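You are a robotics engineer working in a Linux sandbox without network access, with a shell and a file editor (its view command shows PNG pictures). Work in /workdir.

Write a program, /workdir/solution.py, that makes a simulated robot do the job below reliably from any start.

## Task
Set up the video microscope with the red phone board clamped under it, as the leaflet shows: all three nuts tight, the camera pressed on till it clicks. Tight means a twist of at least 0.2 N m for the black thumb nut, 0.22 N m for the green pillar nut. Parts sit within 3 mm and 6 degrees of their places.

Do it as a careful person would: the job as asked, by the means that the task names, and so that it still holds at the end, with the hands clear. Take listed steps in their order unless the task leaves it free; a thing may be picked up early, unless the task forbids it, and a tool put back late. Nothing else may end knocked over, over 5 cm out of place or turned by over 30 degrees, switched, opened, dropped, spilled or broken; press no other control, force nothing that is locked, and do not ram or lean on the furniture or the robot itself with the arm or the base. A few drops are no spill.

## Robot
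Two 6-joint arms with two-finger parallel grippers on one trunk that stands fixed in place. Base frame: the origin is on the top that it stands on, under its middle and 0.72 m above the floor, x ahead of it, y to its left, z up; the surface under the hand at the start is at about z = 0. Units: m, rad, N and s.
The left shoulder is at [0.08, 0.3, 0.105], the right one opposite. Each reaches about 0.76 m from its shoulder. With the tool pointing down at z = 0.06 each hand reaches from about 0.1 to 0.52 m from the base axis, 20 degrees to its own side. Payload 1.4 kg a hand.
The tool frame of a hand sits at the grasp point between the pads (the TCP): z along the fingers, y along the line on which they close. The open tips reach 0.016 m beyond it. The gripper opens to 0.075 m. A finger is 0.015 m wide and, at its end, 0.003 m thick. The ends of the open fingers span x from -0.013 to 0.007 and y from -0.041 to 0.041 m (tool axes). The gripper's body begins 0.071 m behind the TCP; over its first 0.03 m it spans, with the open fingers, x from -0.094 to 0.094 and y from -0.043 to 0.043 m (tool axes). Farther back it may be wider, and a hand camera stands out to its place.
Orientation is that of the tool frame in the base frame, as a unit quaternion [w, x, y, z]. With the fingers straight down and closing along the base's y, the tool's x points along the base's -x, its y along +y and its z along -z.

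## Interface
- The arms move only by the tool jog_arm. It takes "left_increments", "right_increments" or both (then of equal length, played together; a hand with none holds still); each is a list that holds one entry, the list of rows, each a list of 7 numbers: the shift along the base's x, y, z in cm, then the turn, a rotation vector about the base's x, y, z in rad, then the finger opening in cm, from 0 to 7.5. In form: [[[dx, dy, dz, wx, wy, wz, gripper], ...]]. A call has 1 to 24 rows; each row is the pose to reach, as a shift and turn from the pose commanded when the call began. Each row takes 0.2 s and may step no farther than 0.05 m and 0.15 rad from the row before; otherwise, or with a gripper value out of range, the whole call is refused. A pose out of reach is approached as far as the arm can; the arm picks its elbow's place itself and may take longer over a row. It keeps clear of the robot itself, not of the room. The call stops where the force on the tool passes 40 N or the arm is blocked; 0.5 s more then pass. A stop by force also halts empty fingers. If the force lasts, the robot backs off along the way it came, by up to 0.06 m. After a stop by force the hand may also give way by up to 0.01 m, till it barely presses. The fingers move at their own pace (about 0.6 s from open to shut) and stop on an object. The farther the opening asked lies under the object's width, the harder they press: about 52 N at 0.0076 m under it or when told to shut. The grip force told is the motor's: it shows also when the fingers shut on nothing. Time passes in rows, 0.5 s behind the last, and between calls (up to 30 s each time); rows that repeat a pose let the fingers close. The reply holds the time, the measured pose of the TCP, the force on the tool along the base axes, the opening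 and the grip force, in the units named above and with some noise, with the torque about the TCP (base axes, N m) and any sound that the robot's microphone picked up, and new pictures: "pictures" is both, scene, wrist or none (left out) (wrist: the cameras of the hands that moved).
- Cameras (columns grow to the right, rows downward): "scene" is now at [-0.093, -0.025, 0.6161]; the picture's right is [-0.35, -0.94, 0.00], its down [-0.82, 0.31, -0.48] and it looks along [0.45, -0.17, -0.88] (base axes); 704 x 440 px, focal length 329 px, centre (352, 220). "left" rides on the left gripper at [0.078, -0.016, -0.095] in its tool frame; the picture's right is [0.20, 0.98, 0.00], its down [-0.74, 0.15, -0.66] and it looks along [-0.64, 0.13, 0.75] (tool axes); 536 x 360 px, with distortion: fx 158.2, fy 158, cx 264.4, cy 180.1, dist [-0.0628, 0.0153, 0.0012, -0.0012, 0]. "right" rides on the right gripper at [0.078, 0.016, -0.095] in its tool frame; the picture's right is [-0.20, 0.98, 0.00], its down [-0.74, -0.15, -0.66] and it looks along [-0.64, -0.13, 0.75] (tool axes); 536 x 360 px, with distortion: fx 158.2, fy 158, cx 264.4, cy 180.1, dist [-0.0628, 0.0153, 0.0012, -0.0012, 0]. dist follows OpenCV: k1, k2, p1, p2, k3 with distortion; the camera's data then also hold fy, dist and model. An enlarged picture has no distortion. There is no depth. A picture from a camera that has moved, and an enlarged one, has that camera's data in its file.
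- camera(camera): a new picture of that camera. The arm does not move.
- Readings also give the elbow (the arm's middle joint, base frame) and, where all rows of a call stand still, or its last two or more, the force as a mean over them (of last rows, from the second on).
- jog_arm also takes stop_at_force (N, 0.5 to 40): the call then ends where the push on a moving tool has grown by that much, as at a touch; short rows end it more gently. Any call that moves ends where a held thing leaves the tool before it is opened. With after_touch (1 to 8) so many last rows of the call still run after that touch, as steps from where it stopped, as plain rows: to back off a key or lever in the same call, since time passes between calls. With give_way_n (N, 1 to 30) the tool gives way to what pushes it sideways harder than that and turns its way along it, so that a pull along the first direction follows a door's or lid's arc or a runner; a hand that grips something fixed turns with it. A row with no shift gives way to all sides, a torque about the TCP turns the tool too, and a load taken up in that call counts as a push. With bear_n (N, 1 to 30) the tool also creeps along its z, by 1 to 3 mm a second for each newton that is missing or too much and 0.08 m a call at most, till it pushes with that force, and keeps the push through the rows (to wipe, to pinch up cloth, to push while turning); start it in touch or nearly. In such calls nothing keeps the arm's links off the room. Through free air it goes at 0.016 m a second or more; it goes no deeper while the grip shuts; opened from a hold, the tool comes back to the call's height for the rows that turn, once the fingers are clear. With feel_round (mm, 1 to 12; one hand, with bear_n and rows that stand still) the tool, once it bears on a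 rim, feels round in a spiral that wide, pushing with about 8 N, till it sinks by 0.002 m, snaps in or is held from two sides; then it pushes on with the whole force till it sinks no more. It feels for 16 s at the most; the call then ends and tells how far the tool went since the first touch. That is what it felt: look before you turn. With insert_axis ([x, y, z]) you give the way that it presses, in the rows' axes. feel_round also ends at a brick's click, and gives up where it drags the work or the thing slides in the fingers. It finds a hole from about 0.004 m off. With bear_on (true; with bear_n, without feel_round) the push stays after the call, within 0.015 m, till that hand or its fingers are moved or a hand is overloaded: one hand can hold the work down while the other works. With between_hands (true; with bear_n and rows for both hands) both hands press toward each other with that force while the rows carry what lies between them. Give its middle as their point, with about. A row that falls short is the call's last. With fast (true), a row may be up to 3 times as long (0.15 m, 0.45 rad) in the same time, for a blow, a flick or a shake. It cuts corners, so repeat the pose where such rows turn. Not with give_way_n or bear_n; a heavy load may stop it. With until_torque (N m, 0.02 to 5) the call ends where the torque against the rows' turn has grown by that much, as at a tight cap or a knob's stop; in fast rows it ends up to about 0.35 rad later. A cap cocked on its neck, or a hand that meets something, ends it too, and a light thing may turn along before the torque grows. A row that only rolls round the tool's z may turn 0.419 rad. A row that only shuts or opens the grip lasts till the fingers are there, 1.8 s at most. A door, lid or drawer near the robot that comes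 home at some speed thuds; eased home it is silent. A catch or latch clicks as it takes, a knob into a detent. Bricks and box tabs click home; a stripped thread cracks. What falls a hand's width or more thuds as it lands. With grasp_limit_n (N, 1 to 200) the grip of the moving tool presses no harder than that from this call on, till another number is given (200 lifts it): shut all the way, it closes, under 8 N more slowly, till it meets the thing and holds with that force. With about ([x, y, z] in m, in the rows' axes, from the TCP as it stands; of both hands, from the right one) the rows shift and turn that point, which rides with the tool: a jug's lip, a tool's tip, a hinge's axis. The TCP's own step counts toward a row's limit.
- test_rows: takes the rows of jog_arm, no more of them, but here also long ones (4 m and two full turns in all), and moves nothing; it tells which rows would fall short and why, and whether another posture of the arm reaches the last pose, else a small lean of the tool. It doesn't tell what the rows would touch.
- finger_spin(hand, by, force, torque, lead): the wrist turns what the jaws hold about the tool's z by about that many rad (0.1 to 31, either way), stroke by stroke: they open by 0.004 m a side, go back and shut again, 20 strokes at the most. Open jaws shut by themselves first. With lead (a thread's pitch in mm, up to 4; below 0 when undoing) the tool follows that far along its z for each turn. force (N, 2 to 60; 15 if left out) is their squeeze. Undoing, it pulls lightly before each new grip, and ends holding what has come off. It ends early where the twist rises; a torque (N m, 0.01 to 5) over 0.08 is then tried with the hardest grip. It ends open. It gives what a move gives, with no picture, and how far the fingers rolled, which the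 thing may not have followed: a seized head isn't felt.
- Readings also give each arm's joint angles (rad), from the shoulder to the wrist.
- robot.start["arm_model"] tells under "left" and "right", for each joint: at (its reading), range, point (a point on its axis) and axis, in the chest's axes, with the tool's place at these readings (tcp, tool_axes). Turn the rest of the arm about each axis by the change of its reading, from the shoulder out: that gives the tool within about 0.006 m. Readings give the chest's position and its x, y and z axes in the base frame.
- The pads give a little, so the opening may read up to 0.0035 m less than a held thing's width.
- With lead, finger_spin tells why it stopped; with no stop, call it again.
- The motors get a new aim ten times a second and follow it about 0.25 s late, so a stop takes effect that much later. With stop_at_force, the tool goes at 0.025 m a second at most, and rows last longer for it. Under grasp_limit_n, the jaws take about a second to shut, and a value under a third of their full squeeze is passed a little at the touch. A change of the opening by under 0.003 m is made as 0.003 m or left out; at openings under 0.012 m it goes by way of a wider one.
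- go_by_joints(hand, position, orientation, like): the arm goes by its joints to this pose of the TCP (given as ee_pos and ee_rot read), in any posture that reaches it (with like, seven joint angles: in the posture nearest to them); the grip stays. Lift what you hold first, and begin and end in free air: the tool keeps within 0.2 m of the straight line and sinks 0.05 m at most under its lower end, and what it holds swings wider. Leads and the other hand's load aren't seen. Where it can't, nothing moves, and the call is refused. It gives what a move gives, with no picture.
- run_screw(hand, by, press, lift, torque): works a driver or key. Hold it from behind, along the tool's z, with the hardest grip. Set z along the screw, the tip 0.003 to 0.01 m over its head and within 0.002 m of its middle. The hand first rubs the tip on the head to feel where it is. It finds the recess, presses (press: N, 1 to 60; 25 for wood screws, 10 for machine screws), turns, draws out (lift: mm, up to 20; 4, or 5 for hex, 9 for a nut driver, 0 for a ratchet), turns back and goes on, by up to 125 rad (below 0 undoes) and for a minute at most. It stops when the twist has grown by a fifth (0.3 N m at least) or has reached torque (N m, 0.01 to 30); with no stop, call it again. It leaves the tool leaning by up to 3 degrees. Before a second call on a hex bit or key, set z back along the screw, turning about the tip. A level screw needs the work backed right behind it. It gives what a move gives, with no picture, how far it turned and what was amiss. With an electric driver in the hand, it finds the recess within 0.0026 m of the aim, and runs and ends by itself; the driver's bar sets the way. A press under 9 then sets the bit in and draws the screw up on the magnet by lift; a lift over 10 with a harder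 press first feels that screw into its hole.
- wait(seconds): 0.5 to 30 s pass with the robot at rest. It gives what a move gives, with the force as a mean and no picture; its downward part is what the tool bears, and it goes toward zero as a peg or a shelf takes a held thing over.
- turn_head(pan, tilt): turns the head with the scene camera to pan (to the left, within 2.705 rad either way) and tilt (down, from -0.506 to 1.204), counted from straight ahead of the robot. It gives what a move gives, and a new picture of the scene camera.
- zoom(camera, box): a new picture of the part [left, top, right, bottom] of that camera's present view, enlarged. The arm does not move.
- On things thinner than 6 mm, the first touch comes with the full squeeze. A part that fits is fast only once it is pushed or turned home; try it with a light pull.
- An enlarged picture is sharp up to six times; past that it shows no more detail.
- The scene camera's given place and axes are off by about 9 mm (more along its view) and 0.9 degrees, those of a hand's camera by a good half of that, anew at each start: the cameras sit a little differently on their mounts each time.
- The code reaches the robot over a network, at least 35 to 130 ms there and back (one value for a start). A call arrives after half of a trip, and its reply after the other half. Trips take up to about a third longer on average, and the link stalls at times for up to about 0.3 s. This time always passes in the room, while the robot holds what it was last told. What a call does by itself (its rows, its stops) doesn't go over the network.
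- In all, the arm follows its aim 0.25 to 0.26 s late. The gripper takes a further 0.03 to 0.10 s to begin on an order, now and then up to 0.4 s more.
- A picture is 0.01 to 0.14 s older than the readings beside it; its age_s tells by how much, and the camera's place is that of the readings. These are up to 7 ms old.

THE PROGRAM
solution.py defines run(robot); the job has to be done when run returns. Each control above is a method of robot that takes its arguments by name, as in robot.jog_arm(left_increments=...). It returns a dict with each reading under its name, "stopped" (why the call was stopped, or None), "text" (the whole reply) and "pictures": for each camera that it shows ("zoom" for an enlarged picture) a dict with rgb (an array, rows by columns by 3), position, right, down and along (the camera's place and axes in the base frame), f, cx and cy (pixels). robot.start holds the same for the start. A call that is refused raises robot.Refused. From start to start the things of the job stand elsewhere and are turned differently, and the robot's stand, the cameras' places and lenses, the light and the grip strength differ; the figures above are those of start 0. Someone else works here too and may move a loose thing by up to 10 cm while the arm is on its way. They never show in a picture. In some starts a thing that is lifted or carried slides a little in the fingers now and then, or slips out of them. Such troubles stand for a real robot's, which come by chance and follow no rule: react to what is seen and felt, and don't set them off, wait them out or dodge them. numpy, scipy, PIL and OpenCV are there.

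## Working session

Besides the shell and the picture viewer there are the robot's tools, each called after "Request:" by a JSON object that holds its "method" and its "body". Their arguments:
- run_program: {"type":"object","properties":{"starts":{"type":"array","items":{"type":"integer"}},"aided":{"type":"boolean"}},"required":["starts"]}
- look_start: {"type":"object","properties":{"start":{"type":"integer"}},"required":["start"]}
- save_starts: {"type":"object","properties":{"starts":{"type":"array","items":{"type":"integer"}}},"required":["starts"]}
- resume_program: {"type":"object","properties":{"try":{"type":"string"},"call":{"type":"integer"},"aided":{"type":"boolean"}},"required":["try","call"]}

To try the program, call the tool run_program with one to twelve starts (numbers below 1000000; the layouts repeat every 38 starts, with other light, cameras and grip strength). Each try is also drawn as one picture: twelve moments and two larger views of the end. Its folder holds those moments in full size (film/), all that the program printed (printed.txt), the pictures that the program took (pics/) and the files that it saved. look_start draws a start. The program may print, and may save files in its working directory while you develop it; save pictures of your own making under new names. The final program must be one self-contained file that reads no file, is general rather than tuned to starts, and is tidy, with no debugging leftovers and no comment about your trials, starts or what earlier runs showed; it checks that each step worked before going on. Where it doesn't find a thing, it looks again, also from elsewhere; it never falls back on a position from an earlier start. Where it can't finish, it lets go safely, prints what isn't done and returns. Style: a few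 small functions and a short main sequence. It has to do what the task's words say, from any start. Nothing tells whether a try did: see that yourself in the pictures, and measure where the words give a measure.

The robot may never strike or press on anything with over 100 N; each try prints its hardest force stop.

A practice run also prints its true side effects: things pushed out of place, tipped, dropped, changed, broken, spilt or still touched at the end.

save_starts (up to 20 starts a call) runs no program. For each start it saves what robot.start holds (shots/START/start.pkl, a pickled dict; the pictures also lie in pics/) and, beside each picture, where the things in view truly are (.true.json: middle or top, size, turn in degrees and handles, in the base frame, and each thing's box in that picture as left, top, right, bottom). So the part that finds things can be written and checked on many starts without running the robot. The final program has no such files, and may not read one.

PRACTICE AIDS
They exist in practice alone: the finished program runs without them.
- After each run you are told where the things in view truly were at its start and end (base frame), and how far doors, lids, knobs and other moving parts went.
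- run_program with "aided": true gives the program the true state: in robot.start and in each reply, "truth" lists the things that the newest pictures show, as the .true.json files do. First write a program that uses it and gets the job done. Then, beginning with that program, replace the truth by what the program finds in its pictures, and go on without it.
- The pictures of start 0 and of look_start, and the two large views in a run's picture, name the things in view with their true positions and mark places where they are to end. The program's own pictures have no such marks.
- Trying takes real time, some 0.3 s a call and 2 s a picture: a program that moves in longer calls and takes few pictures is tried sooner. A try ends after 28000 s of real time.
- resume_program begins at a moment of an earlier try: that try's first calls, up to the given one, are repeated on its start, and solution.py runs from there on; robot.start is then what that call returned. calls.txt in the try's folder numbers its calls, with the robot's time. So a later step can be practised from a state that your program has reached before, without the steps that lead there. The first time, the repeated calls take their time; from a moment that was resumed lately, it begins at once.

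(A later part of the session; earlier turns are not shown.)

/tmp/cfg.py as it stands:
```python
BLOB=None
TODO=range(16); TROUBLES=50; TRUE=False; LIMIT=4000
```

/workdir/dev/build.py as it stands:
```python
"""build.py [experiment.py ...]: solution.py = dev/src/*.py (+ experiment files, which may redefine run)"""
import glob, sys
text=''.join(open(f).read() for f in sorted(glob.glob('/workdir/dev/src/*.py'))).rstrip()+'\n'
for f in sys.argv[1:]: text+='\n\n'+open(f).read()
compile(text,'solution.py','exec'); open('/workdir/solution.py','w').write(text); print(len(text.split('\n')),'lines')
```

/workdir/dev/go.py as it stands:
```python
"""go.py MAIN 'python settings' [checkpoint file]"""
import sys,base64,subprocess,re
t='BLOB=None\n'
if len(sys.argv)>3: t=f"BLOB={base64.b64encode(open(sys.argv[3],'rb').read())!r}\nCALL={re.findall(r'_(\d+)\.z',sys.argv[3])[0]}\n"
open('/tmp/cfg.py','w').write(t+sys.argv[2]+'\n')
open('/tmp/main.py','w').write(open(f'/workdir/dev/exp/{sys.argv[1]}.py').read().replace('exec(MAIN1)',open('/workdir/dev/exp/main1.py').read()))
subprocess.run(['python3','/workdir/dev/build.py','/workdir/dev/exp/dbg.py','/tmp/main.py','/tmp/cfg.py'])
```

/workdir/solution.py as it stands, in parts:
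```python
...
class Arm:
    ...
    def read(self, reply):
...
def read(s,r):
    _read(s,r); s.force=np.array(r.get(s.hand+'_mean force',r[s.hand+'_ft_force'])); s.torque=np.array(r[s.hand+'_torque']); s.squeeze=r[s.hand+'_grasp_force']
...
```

```bash
cd /workdir; rm -rf /tmp/src_058; cp -r dev/src /tmp/src_058; python3 dev/go.py main1 "TODO=range(16); TROUBLES=30; TRUE=False; LIMIT=3600"; python3 -c "import ast;ast.parse(open('solution.py').read())"; tail -30 solution.py; df -h /workdir | tail -1
```

```text
2897 lines
_attend=attend
def attend(bench,plan):
    _attend(bench,plan); w=plan.arm.other.camera.T[:3,3]-plan.part.seat.T[:3,3]-UP*plan.part.seat.entry; L('attend',f'{norm(w):.0f} mm {math.degrees(math.asin(unit(w)[2])):.0f} deg')
_survey_table=survey_table
def survey_table(bench): _survey_table(bench); L('MISSING',[t.name for t in bench.things if not t.found])
D.troubles=0; TRUE=True; TROUBLES=12; TODO=range(16)
def run(robot):
    robot=Spy(robot)
    try:
        if BLOB: bench,stand,parts=restore(robot,BLOB); D.calls=CALL; D.bench=bench
        else:
            D.bench=bench=Bench(robot); add_kit(bench); parts=bench.parts; stand=bench.stand
            prepare(bench); L('STAND',stand.T[:2,3].round(),round(math.degrees(yaw_of(stand.T))))
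        for k,part in enumerate(parts):
            if part.seated or k not in TODO: continue
            save(str(k),(bench,stand,parts))
            try:
                install(bench,part)
                for _ in range((REPEAT-1)*(OFFSET>0 and k==0)): part.seated=False; part.failed=[]; install(bench,part)
            except Hopeless as t:
                L('TROUBLE',t)
                if k in (0,6,7,8,9,10) or any(a.held for a in bench.arms): raise
                L('SKIP',part.name)
        save('end',(bench,stand,parts)); finish(bench)
        L('DONE',f'cpu {time.process_time():.0f}',time.strftime('%H:%M:%S'))
    except Exception: L('FAILED',traceback.format_exc()); sys.stdout.write(traceback.format_exc()[-150:])


BLOB=None
TODO=range(16); TROUBLES=30; TRUE=False; LIMIT=3600
/dev/vda        252G   29G   53G  36% /
```

Request:
{"method": "run_program", "body": {"starts": [76,77,78,79,80,81,83,84,85,86,87,88], "aided": false}}

```text
start 76: the program ran to its end; ended at 1881 s after 994 calls; force stops 0; side effects: none; picture: runs/058_start76/film.png
truly, at the start (base frame, m): teal board cradle middle [0.459, -0.101, 0.004], turned -153.0 degrees; red phone board middle [0.354, 0.078, 0.01], turned -87.0 degrees; gold board clamp middle [0.449, 0.059, 0.004], turned -140.0 degrees; gold board clamp middle [0.407, 0.166, 0.004], turned -5.0 degrees; long black spacer middle [0.272, 0.127, 0.028], turned 99.0 degrees; short orange spacer middle [0.06, 0.132, 0.01], turned -96.0 degrees; white ring lamp middle [0.134, -0.095, 0.011], turned 176.0 degrees; grey focus arm middle [0.205, -0.234, 0.02], turned -90.0 degrees; black zoom lens middle [0.475, -0.346, 0.043], turned -148.0 degrees; black monitor bracket middle [0.207, -0.359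, 0.012], turned -4.0 degrees; thick silver washer middle [0.421, -0.223, 0.003], turned 121.0 degrees; small white monitor middle [0.532, 0.14, 0.043], turned -81.0 degrees; black thumb nut middle [0.202, 0.078, 0.008], turned -40.0 degrees; black thumb nut middle [0.11, 0.125, 0.008], turned 57.0 degrees; blue microscope camera middle [0.35, -0.321, 0.02], turned -67.0 degrees; red thumb nut middle [0.39, 0.345, 0.008], turned -90.0 degrees
truly, at the end (base frame, m): teal board cradle middle [0.276, -0.086, 0.02], turned -90.0 degrees; red phone board middle [0.276, -0.086, 0.023], turned -90.0 degrees; gold board clamp middle [0.277, -0.15, 0.026], turned -90.0 degrees; gold board clamp middle [0.277, -0.02, 0.026], turned 90.0 degrees; white ring lamp middle [0.311, -0.085, 0.082], turned -90.0 degrees; grey focus arm middle [0.313, -0.085, 0.132], turned -90.0 degrees; black zoom lens middle [0.277, -0.086, 0.137], turned -107.0 degrees; black monitor bracket middle [0.36, -0.149, 0.164], turned -90.0 degrees; thick silver washer middle [0.36, -0.085, 0.179], turned 22.0 degrees; small white monitor middle [0.36, -0.169, 0.196], turned -90.0 degrees; black thumb nut middle [0.277, -0.019, 0.038], turned 6.0 degrees; black thumb nut middle [0.277, -0.151, 0.038], turned 82.0 degrees; blue microscope camera middle [0.277, -0.086, 0.19], turned -20.0 degrees; green pillar nut middle [0.36, -0.085, 0.189], turned 164.0 degrees

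start 77: the program ran to its end; ended at 1929 s after 1070 calls; force stops 0; side effects: none; picture: runs/058_start77/film.png
truly, at the start (base frame, m): teal board cradle middle [0.452, -0.403, 0.004], turned -176.0 degrees; red phone board middle [0.318, -0.167, 0.01], turned -110.0 degrees; gold board clamp middle [0.126, -0.103, 0.004], turned 113.0 degrees; gold board clamp middle [0.334, -0.021, 0.004], turned -34.0 degrees; long black spacer middle [0.657, -0.174, 0.028], turned 71.0 degrees; short orange spacer middle [0.52, -0.244, 0.01], turned 152.0 degrees; white ring lamp middle [0.395, -0.536, 0.011], turned -88.0 degrees; grey focus arm middle [0.292, -0.636, 0.02], turned -89.0 degrees; black zoom lens middle [0.246, -0.71, 0.043], turned 54.0 degrees; black monitor bracket middle [0.128, -0.461, 0.012], turned 78.0 degrees; thick silver washer middle [0.323, -0.757, 0.003], turned 152.0 degrees; small white monitor middle [0.421, -0.178, 0.043], turned -92.0 degrees; black thumb nut middle [0.102, -0.186, 0.008], turned 118.0 degrees; black thumb nut middle [0.231, -0.18, 0.008], turned -85.0 degrees; blue microscope camera middle [0.404, -0.762, 0.02], turned -95.0 degrees; green pillar nut middle [0.408, -0.641, 0.008], turned 118.0 degrees
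truly, at the end (base frame, m): teal board cradle middle [0.278, -0.384, 0.02], turned 90.0 degrees; red phone board middle [0.278, -0.385, 0.023], turned -90.0 degrees; gold board clamp middle [0.278, -0.45, 0.026], turned -90.0 degrees; gold board clamp middle [0.277, -0.319, 0.026], turned 90.0 degrees; long black spacer middle [0.36, -0.385, 0.043], turned 90.0 degrees; short orange spacer middle [0.36, -0.385, 0.103], turned 90.0 degrees; white ring lamp middle [0.312, -0.385, 0.082], turned -90.0 degrees; grey focus arm middle [0.313, -0.384, 0.132], turned -90.0 degrees; black zoom lens middle [0.277, -0.384, 0.137], turned 99.0 degrees; black monitor bracket middle [0.36, -0.448, 0.164], turned -90.0 degrees; thick silver washer middle [0.361, -0.385, 0.179], turned -174.0 degrees; small white monitor middle [0.36, -0.469, 0.196], turned -90.0 degrees; black thumb nut middle [0.277, -0.319, 0.038], turned 175.0 degrees; black thumb nut middle [0.278, -0.451, 0.038], turned -140.0 degrees; blue microscope camera middle [0.277, -0.384, 0.19], turned -49.0 degrees; green pillar nut middle [0.36, -0.385, 0.189], turned 31.0 degrees

start 78: the program ran to its end; ended at 2021 s after 1054 calls; force stops 0; side effects: none; picture: runs/058_start78/film.png
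truly, at the start (base frame, m): teal board cradle middle [0.435, 0.07, 0.004], turned -80.0 degrees; red phone board middle [0.339, 0.079, 0.01], turned -88.0 degrees; gold board clamp middle [0.255, 0.052, 0.004], turned 66.0 degrees; gold board clamp middle [0.239, 0.147, 0.004], turned 92.0 degrees; long black spacer middle [0.173, 0.203, 0.028], turned -18.0 degrees; short orange spacer middle [0.432, -0.091, 0.01], turned 176.0 degrees; white ring lamp middle [0.392, -0.519, 0.011], turned -158.0 degrees; grey focus arm middle [0.232, -0.336, 0.02], turned -142.0 degrees; black zoom lens middle [0.603, -0.022, 0.043], turned -57.0 degrees; black monitor bracket middle [0.184, -0.498, 0.012], turned -52.0 degrees; thick silver washer middle [0.354, -0.37, 0.003], turned 11.0 degrees; small white monitor middle [0.529, 0.098, 0.043], turned -98.0 degrees; black thumb nut middle [0.59, 0.129, 0.008], turned -84.0 degrees; black thumb nut middle [0.524, -0.039, 0.008], turned -174.0 degrees; blue microscope camera middle [0.591, -0.153, 0.02], turned 60.0 degrees; green pillar nut middle [0.44, -0.193, 0.008], turned 7.0 degrees
truly, at the end (base frame, m): teal board cradle middle [0.276, -0.135, 0.02], turned -90.0 degrees; red phone board middle [0.276, -0.135, 0.023], turned -90.0 degrees; gold board clamp middle [0.276, -0.2, 0.026], turned -89.0 degrees; gold board clamp middle [0.276, -0.069, 0.026], turned 90.0 degrees; long black spacer middle [0.359, -0.135, 0.043], turned -89.0 degrees; short orange spacer middle [0.359, -0.135, 0.103], turned -180.0 degrees; white ring lamp middle [0.311, -0.135, 0.082], turned -90.0 degrees; grey focus arm middle [0.312, -0.135, 0.132], turned -90.0 degrees; black zoom lens middle [0.276, -0.135, 0.137], turned -60.0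 degrees; black monitor bracket middle [0.36, -0.199, 0.164], turned -90.0 degrees; thick silver washer middle [0.36, -0.135, 0.179], turned 97.0 degrees; small white monitor middle [0.36, -0.219, 0.196], turned -90.0 degrees; black thumb nut middle [0.277, -0.201, 0.038], turned -95.0 degrees; black thumb nut middle [0.276, -0.069, 0.038], turned -161.0 degrees; blue microscope camera middle [0.276, -0.135, 0.19], turned 132.0 degrees; green pillar nut middle [0.359, -0.135, 0.189], turned -141.0 degrees

start 79: the program ran to its end; ended at 1953 s after 1067 calls; force stops 0; side effects: none; picture: runs/058_start79/film.png
truly, at the start (base frame, m): teal board cradle middle [0.152, 0.154, 0.004], turned 60.0 degrees; red phone board middle [0.444, 0.111, 0.01], turned -100.0 degrees; gold board clamp middle [0.163, -0.039, 0.004], turned 15.0 degrees; gold board clamp middle [0.167, 0.038, 0.004], turned -80.0 degrees; long black spacer middle [0.303, 0.232, 0.028], turned -64.0 degrees; short orange spacer middle [0.459, 0.253, 0.01], turned -35.0 degrees; white ring lamp middle [0.312, -0.235, 0.011], turned -90.0 degrees; grey focus arm middle [0.434, -0.439, 0.02], turned 99.0 degrees; black zoom lens middle [0.347, -0.317, 0.043], turned 166.0 degrees; black monitor bracket middle [0.218, -0.419, 0.012], turned -51.0 degrees; thick silver washer middle [0.129, -0.245, 0.003], turned -83.0 degrees; small white monitor middle [0.563, 0.016, 0.043], turned -120.0 degrees; black thumb nut middle [0.461, -0.007, 0.008], turned -79.0 degrees; black thumb nut middle [0.593, -0.09, 0.008], turned -147.0 degrees; blue microscope camera middle [0.473, -0.095, 0.02], turned -22.0 degrees; green pillar nut middle [0.429, -0.314, 0.008], turned -133.0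 degrees
truly, at the end (base frame, m): teal board cradle middle [0.277, -0.086, 0.02], turned 90.0 degrees; red phone board middle [0.277, -0.086, 0.023], turned -89.0 degrees; gold board clamp middle [0.277, -0.15, 0.026], turned -90.0 degrees; gold board clamp middle [0.277, -0.02, 0.026], turned 90.0 degrees; long black spacer middle [0.36, -0.085, 0.043], turned 180.0 degrees; short orange spacer middle [0.36, -0.085, 0.103], turned -90.0 degrees; white ring lamp middle [0.311, -0.085, 0.082], turned -90.0 degrees; grey focus arm middle [0.313, -0.085, 0.132], turned -90.0 degrees; black zoom lens middle [0.277, -0.086, 0.137], turned -148.0 degrees; black monitor bracket middle [0.36, -0.149, 0.164], turned -90.0 degrees; thick silver washer middle [0.361, -0.085, 0.179], turned -161.0 degrees; small white monitor middle [0.36, -0.169, 0.196], turned -90.0 degrees; black thumb nut middle [0.277, -0.019, 0.038], turned -71.0 degrees; black thumb nut middle [0.277, -0.151, 0.038], turned -53.0 degrees; blue microscope camera middle [0.276, -0.086, 0.19], turned -45.0 degrees; green pillar nut middle [0.36, -0.085, 0.189], turned -100.0 degrees

start 80: the program ran to its end; ended at 1994 s after 1000 calls; force stops 0; side effects: none; picture: runs/058_start80/film.png
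truly, at the start (base frame, m): teal board cradle middle [0.311, 0.17, 0.004], turned 91.0 degrees; red phone board middle [0.328, 0.051, 0.01], turned -87.0 degrees; gold board clamp middle [0.467, 0.141, 0.004], turned -64.0 degrees; gold board clamp middle [0.43, -0.034, 0.004], turned -18.0 degrees; long black spacer middle [0.179, -0.086, 0.028], turned -23.0 degrees; short orange spacer middle [0.638, -0.031, 0.01], turned 63.0 degrees; white ring lamp middle [0.256, -0.282, 0.011], turned -88.0 degrees; grey focus arm middle [0.329, -0.379, 0.02], turned -109.0 degrees; black zoom lens middle [0.443, -0.328, 0.043], turned 2.0 degrees; black monitor bracket middle [0.235, -0.553, 0.012], turned -73.0 degrees; thick silver washer middle [0.563, -0.055, 0.003], turned -140.0 degrees; small white monitor middle [0.507, 0.039, 0.043], turned -109.0 degrees; black thumb nut middle [0.453, 0.23, 0.008], turned 60.0 degrees; black thumb nut middle [0.401, 0.246, 0.008], turned -3.0 degrees; blue microscope camera middle [0.482, -0.201, 0.02], turned -158.0 degrees; green pillar nut middle [0.436, -0.459, 0.008], turned 154.0 degrees
truly, at the end (base frame, m): teal board cradle middle [0.277, -0.135, 0.02], turned 90.0 degrees; red phone board middle [0.277, -0.135, 0.023], turned -89.0 degrees; gold board clamp middle [0.277, -0.201, 0.026], turned -89.0 degrees; gold board clamp middle [0.277, -0.07, 0.026], turned 90.0 degrees; long black spacer middle [0.36, -0.135, 0.043], turned 1.0 degrees; short orange spacer middle [0.36, -0.135, 0.103], turned 1.0 degrees; white ring lamp middle [0.311, -0.135, 0.082], turned -90.0 degrees; grey focus arm middle [0.313, -0.136, 0.132], turned -89.0 degrees; black zoom lens middle [0.276, -0.136, 0.137], turned 22.0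 degrees; black monitor bracket middle [0.36, -0.199, 0.164], turned -90.0 degrees; thick silver washer middle [0.36, -0.135, 0.179], turned -91.0 degrees; small white monitor middle [0.36, -0.22, 0.196], turned -90.0 degrees; black thumb nut middle [0.277, -0.201, 0.038], turned 39.0 degrees; black thumb nut middle [0.277, -0.069, 0.038], turned -35.0 degrees; blue microscope camera middle [0.276, -0.136, 0.19], turned -127.0 degrees; green pillar nut middle [0.36, -0.135, 0.189], turned 116.0 degrees

start 81: the program ran to its end; ended at 2353 s after 1301 calls; force stops 0; side effects: mi monitor is still touched; picture: runs/058_start81/film.png
truly, at the start (base frame, m): teal board cradle middle [0.151, 0.079, 0.004], turned -55.0 degrees; red phone board middle [0.293, 0.02, 0.01], turned -102.0 degrees; gold board clamp middle [0.339, 0.182, 0.004], turned 18.0 degrees; gold board clamp middle [0.268, 0.16, 0.004], turned 65.0 degrees; long black spacer middle [0.364, -0.037, 0.028], turned -120.0 degrees; short orange spacer middle [-0.014, -0.19, 0.01], turned -55.0 degrees; white ring lamp middle [0.284, -0.355, 0.011], turned -93.0 degrees; grey focus arm middle [0.107, -0.444, 0.02], turned -66.0 degrees; black zoom lens middle [0.239, -0.494, 0.043], turned -62.0 degrees; black monitor bracket middle [0.046, -0.559, 0.012], turned -177.0 degrees; thick silver washer middle [0.386, -0.229, 0.003], turned -61.0 degrees; small white monitor middle [0.419, 0.057, 0.043], turned -51.0 degrees; black thumb nut middle [0.351, -0.174, 0.008], turned -51.0 degrees; black thumb nut middle [0.003, -0.078, 0.008], turned 157.0 degrees; blue microscope camera middle [0.394, -0.47, 0.02], turned -133.0 degrees; green pillar nut middle [0.28, -0.607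, 0.008], turned 27.0 degrees
truly, at the end (base frame, m): teal board cradle middle [0.173, -0.183, 0.02], turned -92.0 degrees; red phone board middle [0.173, -0.183, 0.023], turned -92.0 degrees; gold board clamp middle [0.176, -0.116, 0.026], turned 88.0 degrees; gold board clamp middle [0.171, -0.248, 0.026], turned -92.0 degrees; long black spacer middle [0.257, -0.186, 0.043], turned 178.0 degrees; short orange spacer middle [0.256, -0.186, 0.103], turned 88.0 degrees; white ring lamp middle [0.208, -0.184, 0.082], turned -92.0 degrees; grey focus arm middle [0.21, -0.183, 0.132], turned -93.0 degrees; black zoom lens middle [0.173, -0.182, 0.137], turned 28.0 degrees; black monitor bracket middle [0.253, -0.249, 0.164], turned -93.0 degrees; thick silver washer middle [0.257, -0.186, 0.179], turned -71.0 degrees; small white monitor middle [0.357, -0.164, 0.056], turned -60.0 degrees; black thumb nut middle [0.176, -0.116, 0.038], turned -15.0 degrees; black thumb nut middle [0.171, -0.248, 0.038], turned 34.0 degrees; blue microscope camera middle [0.173, -0.182, 0.19], turned -63.0 degrees; green pillar nut middle [0.257, -0.185, 0.189], turned -18.0 degrees
 2633, in install
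    raise Hopeless(f'the {part.name} could not be put in its place')
<run_path>.Hopeless: the monitor could not be put in its place

start 83: the program ran to its end; ended at 1961 s after 1038 calls; force stops 0; side effects: mi base was pushed out of place; mi monitor is still touched; picture: runs/058_start83/film.png
truly, at the start (base frame, m): teal board cradle middle [0.125, -0.123, 0.004], turned 74.0 degrees; red phone board middle [0.356, 0.034, 0.01], turned -75.0 degrees; gold board clamp middle [0.129, -0.021, 0.004], turned -63.0 degrees; gold board clamp middle [0.199, -0.027, 0.004], turned -6.0 degrees; long black spacer middle [0.447, 0.023, 0.028], turned -26.0 degrees; short orange spacer middle [0.227, 0.035, 0.01], turned 128.0 degrees; white ring lamp middle [0.466, -0.226, 0.011], turned -13.0 degrees; grey focus arm middle [0.324, -0.348, 0.02], turned -69.0 degrees; black zoom lens middle [0.46, -0.394, 0.043], turned 160.0 degrees; black monitor bracket middle [0.171, -0.45, 0.012], turned -17.0 degrees; thick silver washer middle [0.162, -0.28, 0.003], turned -14.0 degrees; small white monitor middle [0.598, -0.114, 0.043], turned -68.0 degrees; black thumb nut middle [0.501, -0.09, 0.008], turned 45.0 degrees; black thumb nut middle [0.384, 0.19, 0.008], turned -174.0 degrees; blue microscope camera middle [0.472, -0.496, 0.02], turned 159.0 degrees; green pillar nut middle [0.262, -0.552, 0.008], turned -15.0 degrees
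truly, at the end (base frame, m): teal board cradle middle [0.377, -0.074, 0.02], turned 143.0 degrees; red phone board middle [0.377, -0.074, 0.023], turned -37.0 degrees; gold board clamp middle [0.324, -0.035, 0.026], turned 142.0 degrees; gold board clamp middle [0.429, -0.113, 0.026], turned -37.0 degrees; long black spacer middle [0.426, -0.007, 0.043], turned -37.0 degrees; short orange spacer middle [0.427, -0.007, 0.103], turned 142.0 degrees; white ring lamp middle [0.397, -0.046, 0.082], turned -37.0 degrees; grey focus arm middle [0.397, -0.044, 0.132], turned -38.0 degrees; black zoom lens middle [0.375, -0.073, 0.138], turned -125.0 degrees; black monitor bracket middle [0.476, -0.048, 0.164], turned -40.0 degrees; thick silver washer middle [0.427, -0.007, 0.179], turned -26.0 degrees; small white monitor middle [0.481, -0.05, 0.217], turned -40.0 degrees; black thumb nut middle [0.324, -0.034, 0.038], turned 153.0 degrees; black thumb nut middle [0.43, -0.113, 0.038], turned 166.0 degrees; blue microscope camera middle [0.375, -0.073, 0.191], turned -108.0 degrees; green pillar nut middle [0.427, -0.007, 0.189], turned 29.0 degrees
TROUBLES: raise RuntimeError('too many troubles')
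                            ^^^^^^^^^^^^^^^^^^^^^^^^^^^^^^^^^^^^^^^
RuntimeError: too many troubles

start 84: the program ran to its end; ended at 1905 s after 1081 calls; force stops 0; side effects: none; picture: runs/058_start84/film.png
truly, at the start (base frame, m): teal board cradle middle [0.435, -0.022, 0.004], turned 82.0 degrees; red phone board middle [0.343, 0.107, 0.01], turned -93.0 degrees; gold board clamp middle [0.611, 0.158, 0.004], turned 170.0 degrees; gold board clamp middle [0.208, 0.109, 0.004], turned -48.0 degrees; long black spacer middle [0.41, 0.082, 0.028], turned 127.0 degrees; short orange spacer middle [0.492, -0.187, 0.01], turned -159.0 degrees; white ring lamp middle [0.363, -0.239, 0.011], turned -87.0 degrees; grey focus arm middle [0.285, -0.318, 0.02], turned -87.0 degrees; black zoom lens middle [0.526, -0.073, 0.043], turned 147.0 degrees; black monitor bracket middle [0.327, -0.43, 0.012], turned -169.0 degrees; thick silver washer middle [0.603, 0.092, 0.003], turned 43.0 degrees; small white monitor middle [0.534, 0.098, 0.043], turned -95.0 degrees; black thumb nut middle [0.14, 0.152, 0.008], turned 176.0 degrees; black thumb nut middle [0.384, 0.23, 0.008], turned 109.0 degrees; blue microscope camera middle [0.412, -0.347, 0.02], turned -76.0 degrees; green pillar nut middle [0.423, -0.146, 0.008], turned 108.0 degrees
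truly, at the end (base frame, m): teal board cradle middle [0.276, -0.085, 0.02], turned 90.0 degrees; red phone board middle [0.277, -0.085, 0.023], turned -90.0 degrees; gold board clamp middle [0.277, -0.151, 0.026], turned -90.0 degrees; gold board clamp middle [0.276, -0.019, 0.026], turned 90.0 degrees; white ring lamp middle [0.311, -0.085, 0.082], turned -90.0 degrees; grey focus arm middle [0.313, -0.085, 0.132], turned -90.0 degrees; black zoom lens middle [0.276, -0.084, 0.137], turned 128.0 degrees; black monitor bracket middle [0.359, -0.149, 0.164], turned -91.0 degrees; thick silver washer middle [0.36, -0.085, 0.179], turned -23.0 degrees; small white monitor middle [0.359, -0.169, 0.196], turned -91.0 degrees; black thumb nut middle [0.277, -0.019, 0.038], turned 100.0 degrees; black thumb nut middle [0.277, -0.151, 0.038], turned 102.0 degrees; blue microscope camera middle [0.276, -0.084, 0.19], turned -28.0 degrees; green pillar nut middle [0.36, -0.085, 0.189], turned 79.0 degrees

start 85: the program ran to its end; ended at 1228 s after 537 calls; force stops 0; side effects: none; picture: runs/058_start85/film.png
truly, at the start (base frame, m): teal board cradle middle [0.468, -0.009, 0.004], turned -37.0 degrees; red phone board middle [0.306, 0.141, 0.01], turned -61.0 degrees; gold board clamp middle [0.332, 0.272, 0.004], turned 118.0 degrees; gold board clamp middle [0.21, 0.062, 0.004], turned 48.0 degrees; long black spacer middle [0.066, 0.164, 0.028], turned 148.0 degrees; short orange spacer middle [0.587, 0.029, 0.01], turned 42.0 degrees; white ring lamp middle [0.461, -0.217, 0.011], turned -3.0 degrees; grey focus arm middle [0.263, -0.315, 0.02], turned -82.0 degrees; black zoom lens middle [0.359, -0.405, 0.043], turned 23.0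 degrees; black monitor bracket middle [0.237, -0.502, 0.012], turned -89.0 degrees; thick silver washer middle [0.365, -0.251, 0.003], turned 118.0 degrees; small white monitor middle [0.53, 0.12, 0.043], turned -61.0 degrees; black thumb nut middle [0.421, 0.107, 0.008], turned 2.0 degrees; black thumb nut middle [0.052, 0.103, 0.008], turned -128.0 degrees; blue microscope camera middle [0.413, -0.491, 0.02], turned 25.0 degrees; green pillar nut middle [0.184, -0.231, 0.008], turned -100.0 degrees
truly, at the end (base frame, m): teal board cradle middle [0.277, -0.085, 0.02], turned -90.0 degrees; red phone board middle [0.276, -0.085, 0.023], turned -90.0 degrees; gold board clamp middle [0.277, -0.15, 0.026], turned -90.0 degrees; gold board clamp middle [0.276, -0.02, 0.026], turned 91.0 degrees; long black spacer middle [0.066, 0.164, 0.028], turned 148.0 degrees; short orange spacer middle [0.587, 0.029, 0.01], turned 42.0 degrees; white ring lamp middle [0.461, -0.217, 0.011], turned -3.0 degrees; grey focus arm middle [0.263, -0.315, 0.02], turned -82.0 degrees; black zoom lens middle [0.359, -0.405, 0.043], turned 23.0 degrees; black monitor bracket middle [0.237, -0.502, 0.012], turned -89.0 degrees; thick silver washer middle [0.365, -0.251, 0.003], turned 118.0 degrees; small white monitor middle [0.53, 0.12, 0.043], turned -61.0 degrees; black thumb nut middle [0.277, -0.151, 0.038], turned 49.0 degrees; black thumb nut middle [0.276, -0.019, 0.038], turned -176.0 degrees; blue microscope camera middle [0.413, -0.491, 0.02], turned 25.0 degrees; green pillar nut middle [0.184, -0.231, 0.008], turned -100.0 degrees
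3, in install
    raise Hopeless(f'the {part.name} could not be put in its place')
<run_path>.Hopeless: the long spacer could not be put in its place

start 86: the program ran to its end; ended at 1830 s after 983 calls; force stops 0; side effects: none; picture: runs/058_start86/film.png
truly, at the start (base frame, m): teal board cradle middle [0.124, -0.083, 0.004], turned -55.0 degrees; red phone board middle [0.301, 0.088, 0.01], turned -110.0 degrees; gold board clamp middle [0.31, 0.25, 0.004], turned 97.0 degrees; gold board clamp middle [0.525, 0.274, 0.004], turned -93.0 degrees; long black spacer middle [0.374, 0.258, 0.028], turned 119.0 degrees; short orange spacer middle [0.438, 0.059, 0.01], turned 114.0 degrees; white ring lamp middle [0.389, -0.423, 0.011], turned -170.0 degrees; grey focus arm middle [0.243, -0.358, 0.02], turned 8.0 degrees; black zoom lens middle [0.223, -0.247, 0.043], turned 47.0 degrees; black monitor bracket middle [0.222, -0.5, 0.012], turned 6.0 degrees; thick silver washer middle [0.434, -0.066, 0.003], turned -150.0 degrees; small white monitor middle [0.564, 0.08, 0.043], turned -102.0 degrees; black thumb nut middle [0.391, 0.164, 0.008], turned -117.0 degrees; black thumb nut middle [0.066, 0.108, 0.008], turned 4.0 degrees; blue microscope camera middle [0.601, -0.025, 0.02], turned 167.0 degrees; green pillar nut middle [0.429, -0.13, 0.008], turned -37.0 degrees
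truly, at the end (base frame, m): teal board cradle middle [0.277, -0.084, 0.02], turned -90.0 degrees; red phone board middle [0.277, -0.085, 0.023], turned -90.0 degrees; gold board clamp middle [0.277, -0.019, 0.026], turned 90.0 degrees; gold board clamp middle [0.277, -0.151, 0.026], turned -90.0 degrees; long black spacer middle [0.36, -0.085, 0.043], turned 90.0 degrees; short orange spacer middle [0.36, -0.085, 0.103], turned 90.0 degrees; white ring lamp middle [0.311, -0.085, 0.082], turned -90.0 degrees; grey focus arm middle [0.313, -0.085, 0.132], turned -90.0 degrees; black zoom lens middle [0.277, -0.085, 0.137], turned 102.0 degrees; black monitor bracket middle [0.359, -0.149, 0.164], turned -91.0 degrees; thick silver washer middle [0.36, -0.085, 0.179], turned -138.0 degrees; small white monitor middle [0.359, -0.169, 0.196], turned -91.0 degrees; black thumb nut middle [0.277, -0.151, 0.038], turned -120.0 degrees; black thumb nut middle [0.277, -0.019, 0.038], turned 84.0 degrees; blue microscope camera middle [0.277, -0.085, 0.19], turned 173.0 degrees; green pillar nut middle [0.36, -0.085, 0.189], turned 175.0 degrees

start 87: the program ran to its end; ended at 2404 s after 1228 calls; force stops 0; side effects: none; picture: runs/058_start87/film.png
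truly, at the start (base frame, m): teal board cradle middle [0.207, 0.214, 0.004], turned 144.0 degrees; red phone board middle [0.324, 0.224, 0.01], turned -106.0 degrees; gold board clamp middle [0.381, 0.349, 0.004], turned -84.0 degrees; gold board clamp middle [0.148, 0.021, 0.004], turned -178.0 degrees; long black spacer middle [0.402, -0.131, 0.028], turned -132.0 degrees; short orange spacer middle [0.279, 0.336, 0.01], turned -103.0 degrees; white ring lamp middle [0.602, 0.09, 0.011], turned 148.0 degrees; grey focus arm middle [0.144, -0.142, 0.02], turned -43.0 degrees; black zoom lens middle [0.462, -0.048, 0.043], turned 102.0 degrees; black monitor bracket middle [0.316, -0.4, 0.012], turned 19.0 degrees; thick silver washer middle [0.168, -0.275, 0.003], turned -156.0 degrees; small white monitor middle [0.499, 0.227, 0.043], turned -99.0 degrees; black thumb nut middle [0.577, 0.28, 0.008], turned -53.0 degrees; black thumb nut middle [0.431, 0.177, 0.008], turned 42.0 degrees; blue microscope camera middle [0.473, 0.043, 0.02], turned -94.0 degrees; green pillar nut middle [0.391, -0.232, 0.008], turned -174.0 degrees
truly, at the end (base frame, m): teal board cradle middle [0.277, 0.015, 0.02], turned 90.0 degrees; red phone board middle [0.276, 0.015, 0.023], turned -90.0 degrees; gold board clamp middle [0.277, 0.081, 0.026], turned 90.0 degrees; gold board clamp middle [0.276, -0.051, 0.026], turned -90.0 degrees; white ring lamp middle [0.311, 0.014, 0.082], turned -90.0 degrees; grey focus arm middle [0.313, 0.015, 0.132], turned -90.0 degrees; black zoom lens middle [0.276, 0.015, 0.137], turned 89.0 degrees; black monitor bracket middle [0.36, -0.049, 0.164], turned -90.0 degrees; thick silver washer middle [0.36, 0.015, 0.179], turned -55.0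 degrees; small white monitor middle [0.36, -0.069, 0.196], turned -90.0 degrees; black thumb nut middle [0.277, -0.051, 0.038], turned -86.0 degrees; black thumb nut middle [0.277, 0.081, 0.038], turned 51.0 degrees; blue microscope camera middle [0.276, 0.015, 0.19], turned -121.0 degrees; green pillar nut middle [0.36, 0.015, 0.189], turned 136.0 degrees

start 88: the program ran to its end; ended at 2083 s after 1046 calls; force stops 0; side effects: none; picture: runs/058_start88/film.png
truly, at the start (base frame, m): teal board cradle middle [0.664, 0.112, 0.004], turned 5.0 degrees; red phone board middle [0.294, 0.223, 0.01], turned -114.0 degrees; gold board clamp middle [0.363, 0.276, 0.004], turned 104.0 degrees; gold board clamp middle [0.556, 0.224, 0.004], turned 95.0 degrees; long black spacer middle [0.185, 0.219, 0.028], turned 127.0 degrees; short orange spacer middle [0.223, 0.314, 0.01], turned 16.0 degrees; white ring lamp middle [0.478, 0.065, 0.011], turned -153.0 degrees; grey focus arm middle [0.237, -0.177, 0.02], turned 61.0 degrees; black zoom lens middle [0.422, -0.238, 0.043], turned 103.0 degrees; black monitor bracket middle [0.271, -0.278, 0.012], turned 2.0 degrees; thick silver washer middle [0.437, -0.059, 0.003], turned 17.0 degrees; small white monitor middle [0.469, 0.22, 0.043], turned -109.0 degrees; black thumb nut middle [0.093, 0.011, 0.008], turned 119.0 degrees; black thumb nut middle [0.119, 0.108, 0.008], turned 158.0 degrees; blue microscope camera middle [0.364, -0.402, 0.02], turned 117.0 degrees; green pillar nut middle [0.578, -0.017, 0.008], turned 115.0 degrees
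truly, at the end (base frame, m): teal board cradle middle [0.277, 0.015, 0.02], turned -90.0 degrees; red phone board middle [0.277, 0.015, 0.023], turned -90.0 degrees; gold board clamp middle [0.277, 0.08, 0.026], turned 91.0 degrees; gold board clamp middle [0.278, -0.05, 0.026], turned -90.0 degrees; white ring lamp middle [0.311, 0.015, 0.082], turned -90.0 degrees; grey focus arm middle [0.313, 0.015, 0.132], turned -90.0 degrees; black zoom lens middle [0.277, 0.015, 0.137], turned 148.0 degrees; black monitor bracket middle [0.36, -0.049, 0.164], turned -90.0 degrees; thick silver washer middle [0.36, 0.015, 0.179], turned 37.0 degrees; small white monitor middle [0.36, -0.069, 0.196], turned -90.0 degrees; black thumb nut middle [0.277, -0.051, 0.038], turned -94.0 degrees; black thumb nut middle [0.277, 0.081, 0.038], turned 174.0 degrees; blue microscope camera middle [0.277, 0.015, 0.19], turned -164.0 degrees; green pillar nut middle [0.36, 0.015, 0.189], turned 5.0 degrees
```

```bash
cd /workdir; python3 dev/sum.py 058 | cut -c1-900
```

```text
058_start76 STAND [278. -82.] 0  |cradl r0t10  |board l0t10  |clamp l1t30  |clamp r0t20  |thumb r0t0  |thumb r0t30 
  long@405 l0t62 rock ok  |lamp l0t58 
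  orang@529 r0t50 rock ok  |focus r0t20 
  brack@627 r3t0 STOP 
  brack@650 r0t30 rock ok (2.2 0.3 -0.6) 
  washe@691 r0t0 STOP  |washe l0t40  |green r0t40  |lens r0t45  |camer r0t20 
  monit@949 l0t62 far#665l(-0.7 3.4 -3.3 ) ok (-0.3 0.5 -1.8) DONE cpu 258 04:42:35 1881s
058_start77 MISSING ['right gold clamp'] SEARCH right gold clamp FOUND right gold clamp [127. -99.  -0.] up 1.00 views 3 STAND [ 280. -380.] 0 
  cradl@72 r0t20s14 STOP !81 the fingers did not shut on the teal cradle in [fetch, take_hold] 
  cradl@82 r0t20s14 STOP 
  cradl@91 r0t0s-26 STOP  |cradl r0t0  |board r0t-10 
  clamp@211 r0t0 !217 the left gold clamp is not where it was in [fetch, make_sure] SEARCH left gold clamp FOUND left gold clamp [253. -48.  -0.] up 1.00 views 1  |clamp r0t20  |clamp r0t10  |thumb r0t-10 
  thumb@397 r0t0 far#324s(4.9 -5.6 -6.9 ) ok taps2  |long r0t62 
  lamp@561 r0t20d60 fell57 ok 
  orang@604 r0t20d36 far#415s(8.2 -6.9 -7.5 ) far#428s(6.3 -5.5 -5.9 ) fell37 ok  |focus r0t40  |brack r2t-10 
  washe@735 r0t20 ok taps2  |green r0t30  |lens r0t45  |camer r0t40 
  monit@973 r0t0 STOP 
  monit@996 r5t40 rock ok taps5 (-0.4 0.4 -1.4) DONE cpu 264 04:43:43 1929s
058_start78 MISSING ['right thumb nut'] SEARCH right thumb nut FOUND right thumb nut [592. 115.  -0.] up 1.00 views 11 STAND [ 274. -138.] -1  |cradl l0t20  |board l0t20  |clamp l0t10  |clamp r0t0  |thumb r0t30 
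  monit@366 r2t56 STOP far#239r(0.8 2.4 4.2 ) 
  thumb@390 l0t40 ok taps2 
  long@493 l0t0 STOP 
  long@512 l0t62 rock ok  |lamp r4t30 
  orang@629 l0t56 far#352r(1.2 0.1 7.0 ) far#357r(6.9 -1.3 4.6 ) far#363r(-2.0 -8.6 -3.2 ) rock ok  |focus r0t40  |brack r0t-20  |washe r0t40 
  green@812 r0t45 ok (0.9 -1.4 -1.3)  |lens r0t45  |camer r0t45 
  monit@1006 l1t70 far#624r(0.4 8.0 -3.8 ) ok (0.4 -0.0 -1.5) DONE cpu 319 04:45:01 2021s
058_start79 MISSING ['right gold clamp', 'blue camera'] SEARCH right gold clamp FOUND right gold clamp [164. -39.  -0.] up 1.00 views 5 SEARCH blue camera FOUND blue camera [476. -97.   0.] up 1.00 views 1 STAND [278. -84.] 0  |cradl l0t10  |board l0t10  |clamp l1t-10  |clamp l0t20  |thumb l0t30  |thumb r0t30 
  long@436 r0t62 !442 the long spacer is not where it was in [fetch, make_sure] SEARCH long spacer FOUND long spacer [306. 296.  -0.] up 1.00 views 2 
  long@450 l0t62 rock ok  |lamp r3t30 
  orang@563 l0t45d12 rock fell13 ok 
  focus@618 r0t0 STOP far#406r(-2.3 1.2 -0.3 )  |focus r0t40  |brack r1t-20 
  washe@734 r0t-20 STOP  |washe l0t40  |green r0t30 
  lens@907 r0t45 far#575r(1.6 1.2 -9.6 ) ok  |camer r0t20 
  monit@1000 r3t45 far#665r(0.7 1.3 -8.7 ) far#666s(3.1 0.5 -14.3 ) !1013 the monitor has slid too far in the fingers in [deliver, carry, allow_for_slide] far#667r(-0.6 0.4 -11.6 ) far#668s(3.1 -1.6 8.8 ) 
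  monit@1025 r4t45 ok (0.4 -0.4 -1.8) DONE cpu 321 04:45:08 1953s
058_start80 STAND [ 277. -136.] 0  |cradl l0t20  |board r0t10  |clamp r0t30 
  clamp@184 l0t30 ok taps3  |thumb l0t30  |thumb l0t40 
  long@412 l0t62 rock fell32 ok 
  lamp@478 r0t30d48 fell49 ok  |orang r0t58  |focus r0t40 
  brack@616 r0t0 STOP  |brack l0t58  |washe r0t30  |green r0t30  |lens r0t45  |camer r0t30 
  monit@927 r3t40 STOP 
  monit@949 l4t58 ok taps2 (0.4 -0.6 -1.3) DONE cpu 325 04:43:59 1994s
058_start81 MISSING ['focus arm', 'monitor bracket'] SEARCH focus arm FOUND focus arm [ 154. -424.   -0.] up 1.00 views 6 SEARCH monitor bracket FOUND monitor bracket [ 115. -556.   -0.] up 1.00 views 6 STAND [ 179. -184.] 1  |cradl r0t0  |board r0t0 
  clamp@225 r0t30 rock far#182s(0.4 -0.5 -0.6 ) ok taps3 
  clamp@283 l0t0 STOP 
  clamp@302 r0t10 ok (-0.2 -0.9 -1.5) 
  thumb@343 r0t0 ok taps2 
  thumb@438 r0t40 STOP  |thumb r0t0 
  long@567 l0t62 rock ok 
  lamp@619 r0t30d48 fell45 ok 
  orang@666 r0t-20 STOP 
  orang@688 l0t45d12 fell10 ok 
  focus@729 r0t30 !743 the focus arm slipped out of the fingers in [deliver, carry, travel, swing, swing, send, send] SEARCH focus arm FOUND focus arm [ 167. -419.   -0.] up 1.00 views 2  |focus r0t30  |brack r0t30  |washe l0t45  |green r0t40  |lens r0t40  |camer r0t40 
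  monit@1082 l4t58 !1107 stopped in row 9 (left hand): the arm was blocked; the commanded pose is now the measured one in [deliver, carry, settle, settle,  
  monit@1119 l1t62 !1144 stopped in row 2 (left hand): the arm was blocked; the commanded pose is now the measured one in [recover, let_go, relax, line, se far#696s(0.1 7.0 5.8 ) BAD (2.1 4.1 5.3) 
  monit@1156 l4t70 !1163 the monitor is not where it was in [fetch, make_sure] far#708s(-0.5 5.4 7.1 ) far#713s(1.0 5.0 6.8 ) BAD (1.4 4.6 6.4) 
  monit@1171 l4t70 !1176 the monitor is not where it was in [fetch, make_sure] far#725s(0.9 5.0 7.4 ) BAD (1.3 4.6 6.8) 
  monit@1184 l4t58 far#729s(1.5 5.4 -10.4 ) !1203 stopped in row 9 (left hand): the arm was blocked; the commanded pose is now the measured one in [deliver, carry, settle, settle,  
  monit@1214 l0t62 far#749l(-1.0 -0.1 -7.9 ) !1235 the monitor has slid too far in the fingers in [deliver, carry, allow_for_slide] far#758l(1.7 -1.0 -3.3 ) 
  monit@1247 l0t62 far#770s(1.9 -2.5 -7.2 ) far#775l(0.5 0.0 -5.8 ) !1276 stopped in row 9 (left hand): the arm was blocked; the commanded pose is now the measured one in [deliver, enter, enter, glide, se !1284 stopped in row 9 (left hand): the arm was blocked; the commanded pose is now the measured one in [recover, set_down, settle, settl !1286 stopped in row 5 (left hand): the arm was blocked; the commanded pose is now the measured one in [recover, lift, lift, line, send, !1291 The left arm was held up: stopped in row 3 (left hand): the arm was blocked; the commanded pose is now the measured one in [swing, !1295 The left arm was held up: stopped in row 6 (left hand): the arm was blocked; the commanded pose is now the measured one in [swing, !1295 the left arm does not get through in [recover, set_down, travel, swing] !1297 stopped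 in row 2 (left hand): the arm was blocked; the commande
058_start83 STAND [ 278. -188.] 0  |cradl r0t0 
  board@92 r0t0 !103 the fingers did not shut on the red phone board in [fetch, take_hold] 
  board@104 l0t30 !110 the red phone board is not where it was in [fetch, make_sure]  |board l0t30 
  clamp@143 l1t30 ok taps2  |clamp r0t0  |thumb r0t30  |thumb r0t30 
  long@432 l0t58d24 rock fell25 ok 
  lamp@487 r0t58 !491 there is no clear way for the arm in [fetch, travel, swing, find] 
  lamp@491 r0t10d60 fell59 ok 
  orang@532 r0t20d36 fell34 ok  |focus r0t40 
  brack@618 r0t0 STOP 
  brack@639 l0t58 far#432r(-0.3 0.4 -0.3 ) ok taps2  |washe r0t-30  |green r0t40  |lens r0t45  |camer r0t40 
  monit@923 l1t70 rock !968 the monitor does not go down in [deliver, slide, slide] !976 stopped in row 11 (left hand): the arm was blocked; the commanded pose is now the measured one in [recover, set_down, settle, sett !982 The left arm was held up: stopped in row 7 (left hand): the arm was blocked; the commanded pose is now the measured one in [swing, !986 the left arm does not get through in [recover, set_down, travel, swing] !995 the left arm does not get through in [recover, set_down, travel, swing] !1004 the left arm does not get through in [recover, set_down, travel, swing] !1013 the left arm does not get through in [recover, set_down, travel, swing] !1022 the left arm does not get through in [recover, set_down, travel, swing] !1031 the left arm does not get through in [recover, set_down, travel, swing] FAILED RuntimeError: too many troubles
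058_start84 MISSING ['right gold clamp', 'washer'] SEARCH right gold clamp FOUND right gold clamp [614. 166.  -0.] up 1.00 views 10 SEARCH washer FOUND washer [606.  98.  -0.] up 1.00 views 1 STAND [278. -83.] 0  |cradl r0t10  |board l0t30  |clamp r0t0 
  clamp@260 l0t30 STOP  |clamp r0t20  |thumb l0t0  |thumb l0t30 
  long@514 l0t62 rock ok  |lamp r0t58 
  orang@632 r0t30d36 fell33 ok  |focus r0t40  |brack r0t30 
  washe@767 l0t30 STOP  |washe l0t40 
  green@826 r0t0 STOP  |green r0t40  |lens l0t45  |camer r0t40 
  monit@1035 l0t62 ok (0.2 -0.1 -2.1) DONE cpu 280 04:43:01 1905s
058_start85 STAND [281. -81.] 1  |cradl l0t20  |board l0t10 
  clamp@161 r0t0 far#141r(-4.4 59.8 -0.1 ) !168 the left gold clamp is not where it was in [fetch, make_sure] 
  clamp@168 r0t10 far#142r(-2.1 23.3 1.0 ) !170 the left gold clamp is not where it was in [fetch, make_sure]  |clamp r0t10  |clamp l1t-10  |thumb r0t0  |thumb r0t30 
  long@426 l0t-10 STOP !436 a pose was out of reach in [fetch, settle, settle, glide, send, send] 
  long@436 l0t0 STOP 
  long@443 l1t-10 STOP 
  long@450 l0t10 STOP 
  long@457 l1t-10 STOP 
  long@464 l0t10 STOP 
  long@471 l0t-10 STOP 
  long@477 l1t-10 STOP 
  long@485 l0t10 STOP 
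  long@492 l1t10s-26 STOP !498 The left arm was held up: a pose was out of reach in [swing, swing, send, send] !502 the left arm does not get through in [fetch, travel, swing] 
  long@502 l0t-10 STOP !513 a pose was out of reach in [fetch, settle, settle, glide, send, send] 
  long@513 l0t10 STOP 
  long@520 l1t-10 STOP 
  long@527 l1t-30s-14 STOP !537 the long spacer is not where it was in [fetch, make_sure] !537 the long spacer could not be put in its place FAILED <run_path>.Hopeless: the long spacer could not be put in its place
058_start86 STAND [279. -84.] 0  |cradl l0t10  |board r0t10 
  clamp@154 l0t20 far#175s(0.2 -0.6 2.0 ) ok  |clamp l0t20 
  thumb@242 r0t0 ok taps2  |thumb l0t30  |long r0t62 
  lamp@492 r0t58 far#338l(4.3 -0.8 7.8 ) rock ok 
  orang@550 r0t30d36 fell35 ok  |focus r0t20  |brack r0t-20  |washe l0t40  |green r0t50 
  lens@817 r0t20 far#540r(1.0 1.2 -3.9 ) ok 
  camer@860 r0t40 ok taps2 
  monit@911 r2t56 STOP 
  monit@936 l0t62 far#632r(6.1 -5.8 -4.6 ) ok (-0.2 -0.4 -2.0) DONE cpu 251 04:41:34 1830s
058_start87 MISSING ['right gold clamp', 'right thumb nut'] SEARCH right gold clamp FOUND right gold clamp [149.  22.  -0.] up 1.00 views 6 SEARCH right thumb nut FOUND right thumb nut [581. 281.  -0.] up 1.00 views 9 STAND [278.  15.] 0 
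  cradl@138 l0t-10 !152 the teal cradle slipped out of the fingers in [deliver, carry, travel, swing, swing, send, send] SEARCH teal cradle FOUND teal cradle [242. 116.  15.] up 0.95 views 1 
  cradl@163 l0t10 !177 the teal cradle slipped out of the fingers in [deliver, carry, travel, swing, swing, send, send] SEARCH teal cradle FOUND teal cradle [237.  83.  18.] up 0.99 views 1  |cradl r0t10 
  board@236 l0t0 far#128r(-8.0 -5.8 7.9 ) ok  |clamp l0t20 
  clamp@336 l0t10 ok taps6  |thumb l0t30  |thumb l0t20 
  long@575 r0t62 rock !631 the long spacer does not go down in [deliver, slide, slide] ok 
  lamp@640 l1t30 STOP  |lamp r4t30 
  orang@714 l0t45d12 rock fell12 ok 
  focus@761 r0t30 !773 the focus arm slipped out of the fingers in [deliver, lift, lift, line, send, send] SEARCH focus arm FOUND focus arm [ 171. -111.   -0.] up 1.00 views 2 
  focus@788 r0t0 STOP  |focus l0t40 
  brack@858 r0t0 STOP  |brack l1t40 
  washe@917 r0t-20 STOP  |washe l0t30  |green r0t40  |lens r0t45 
  camer@1129 l0t40 ok taps2 
  monit@1180 l5t40 ok DONE cpu 451 04:52:07 2404s
058_start88 MISSING ['right gold clamp'] SEARCH right gold clamp FOUND right gold clamp [558. 229.  -0.] up 1.00 views 7 STAND [278.  16.] 0 
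  cradl@92 l0t45 STOP  |cradl l0t0  |board l0t0 
  clamp@193 l0t20 rock ok 
  clamp@234 l0t0 ok taps2  |thumb r0t10  |thumb r0t0 
  long@472 l0t30d72 fell70 ok 
  lamp@522 l0t40d48 fell46 ok 
  orang@568 l0t30d36 fell34 ok 
  focus@612 r0t0 STOP  |focus l0t40 
  brack@679 r1t0 STOP  |brack l1t40  |washe l0t30  |green l0t40  |lens r0t45 
  camer@928 r0t40 ok taps2 
  monit@980 l3t0 STOP 
  monit@1002 r3t40 ok (-0.3 -0.1 -1.8) DONE cpu 366 04:46:14 2083s
```

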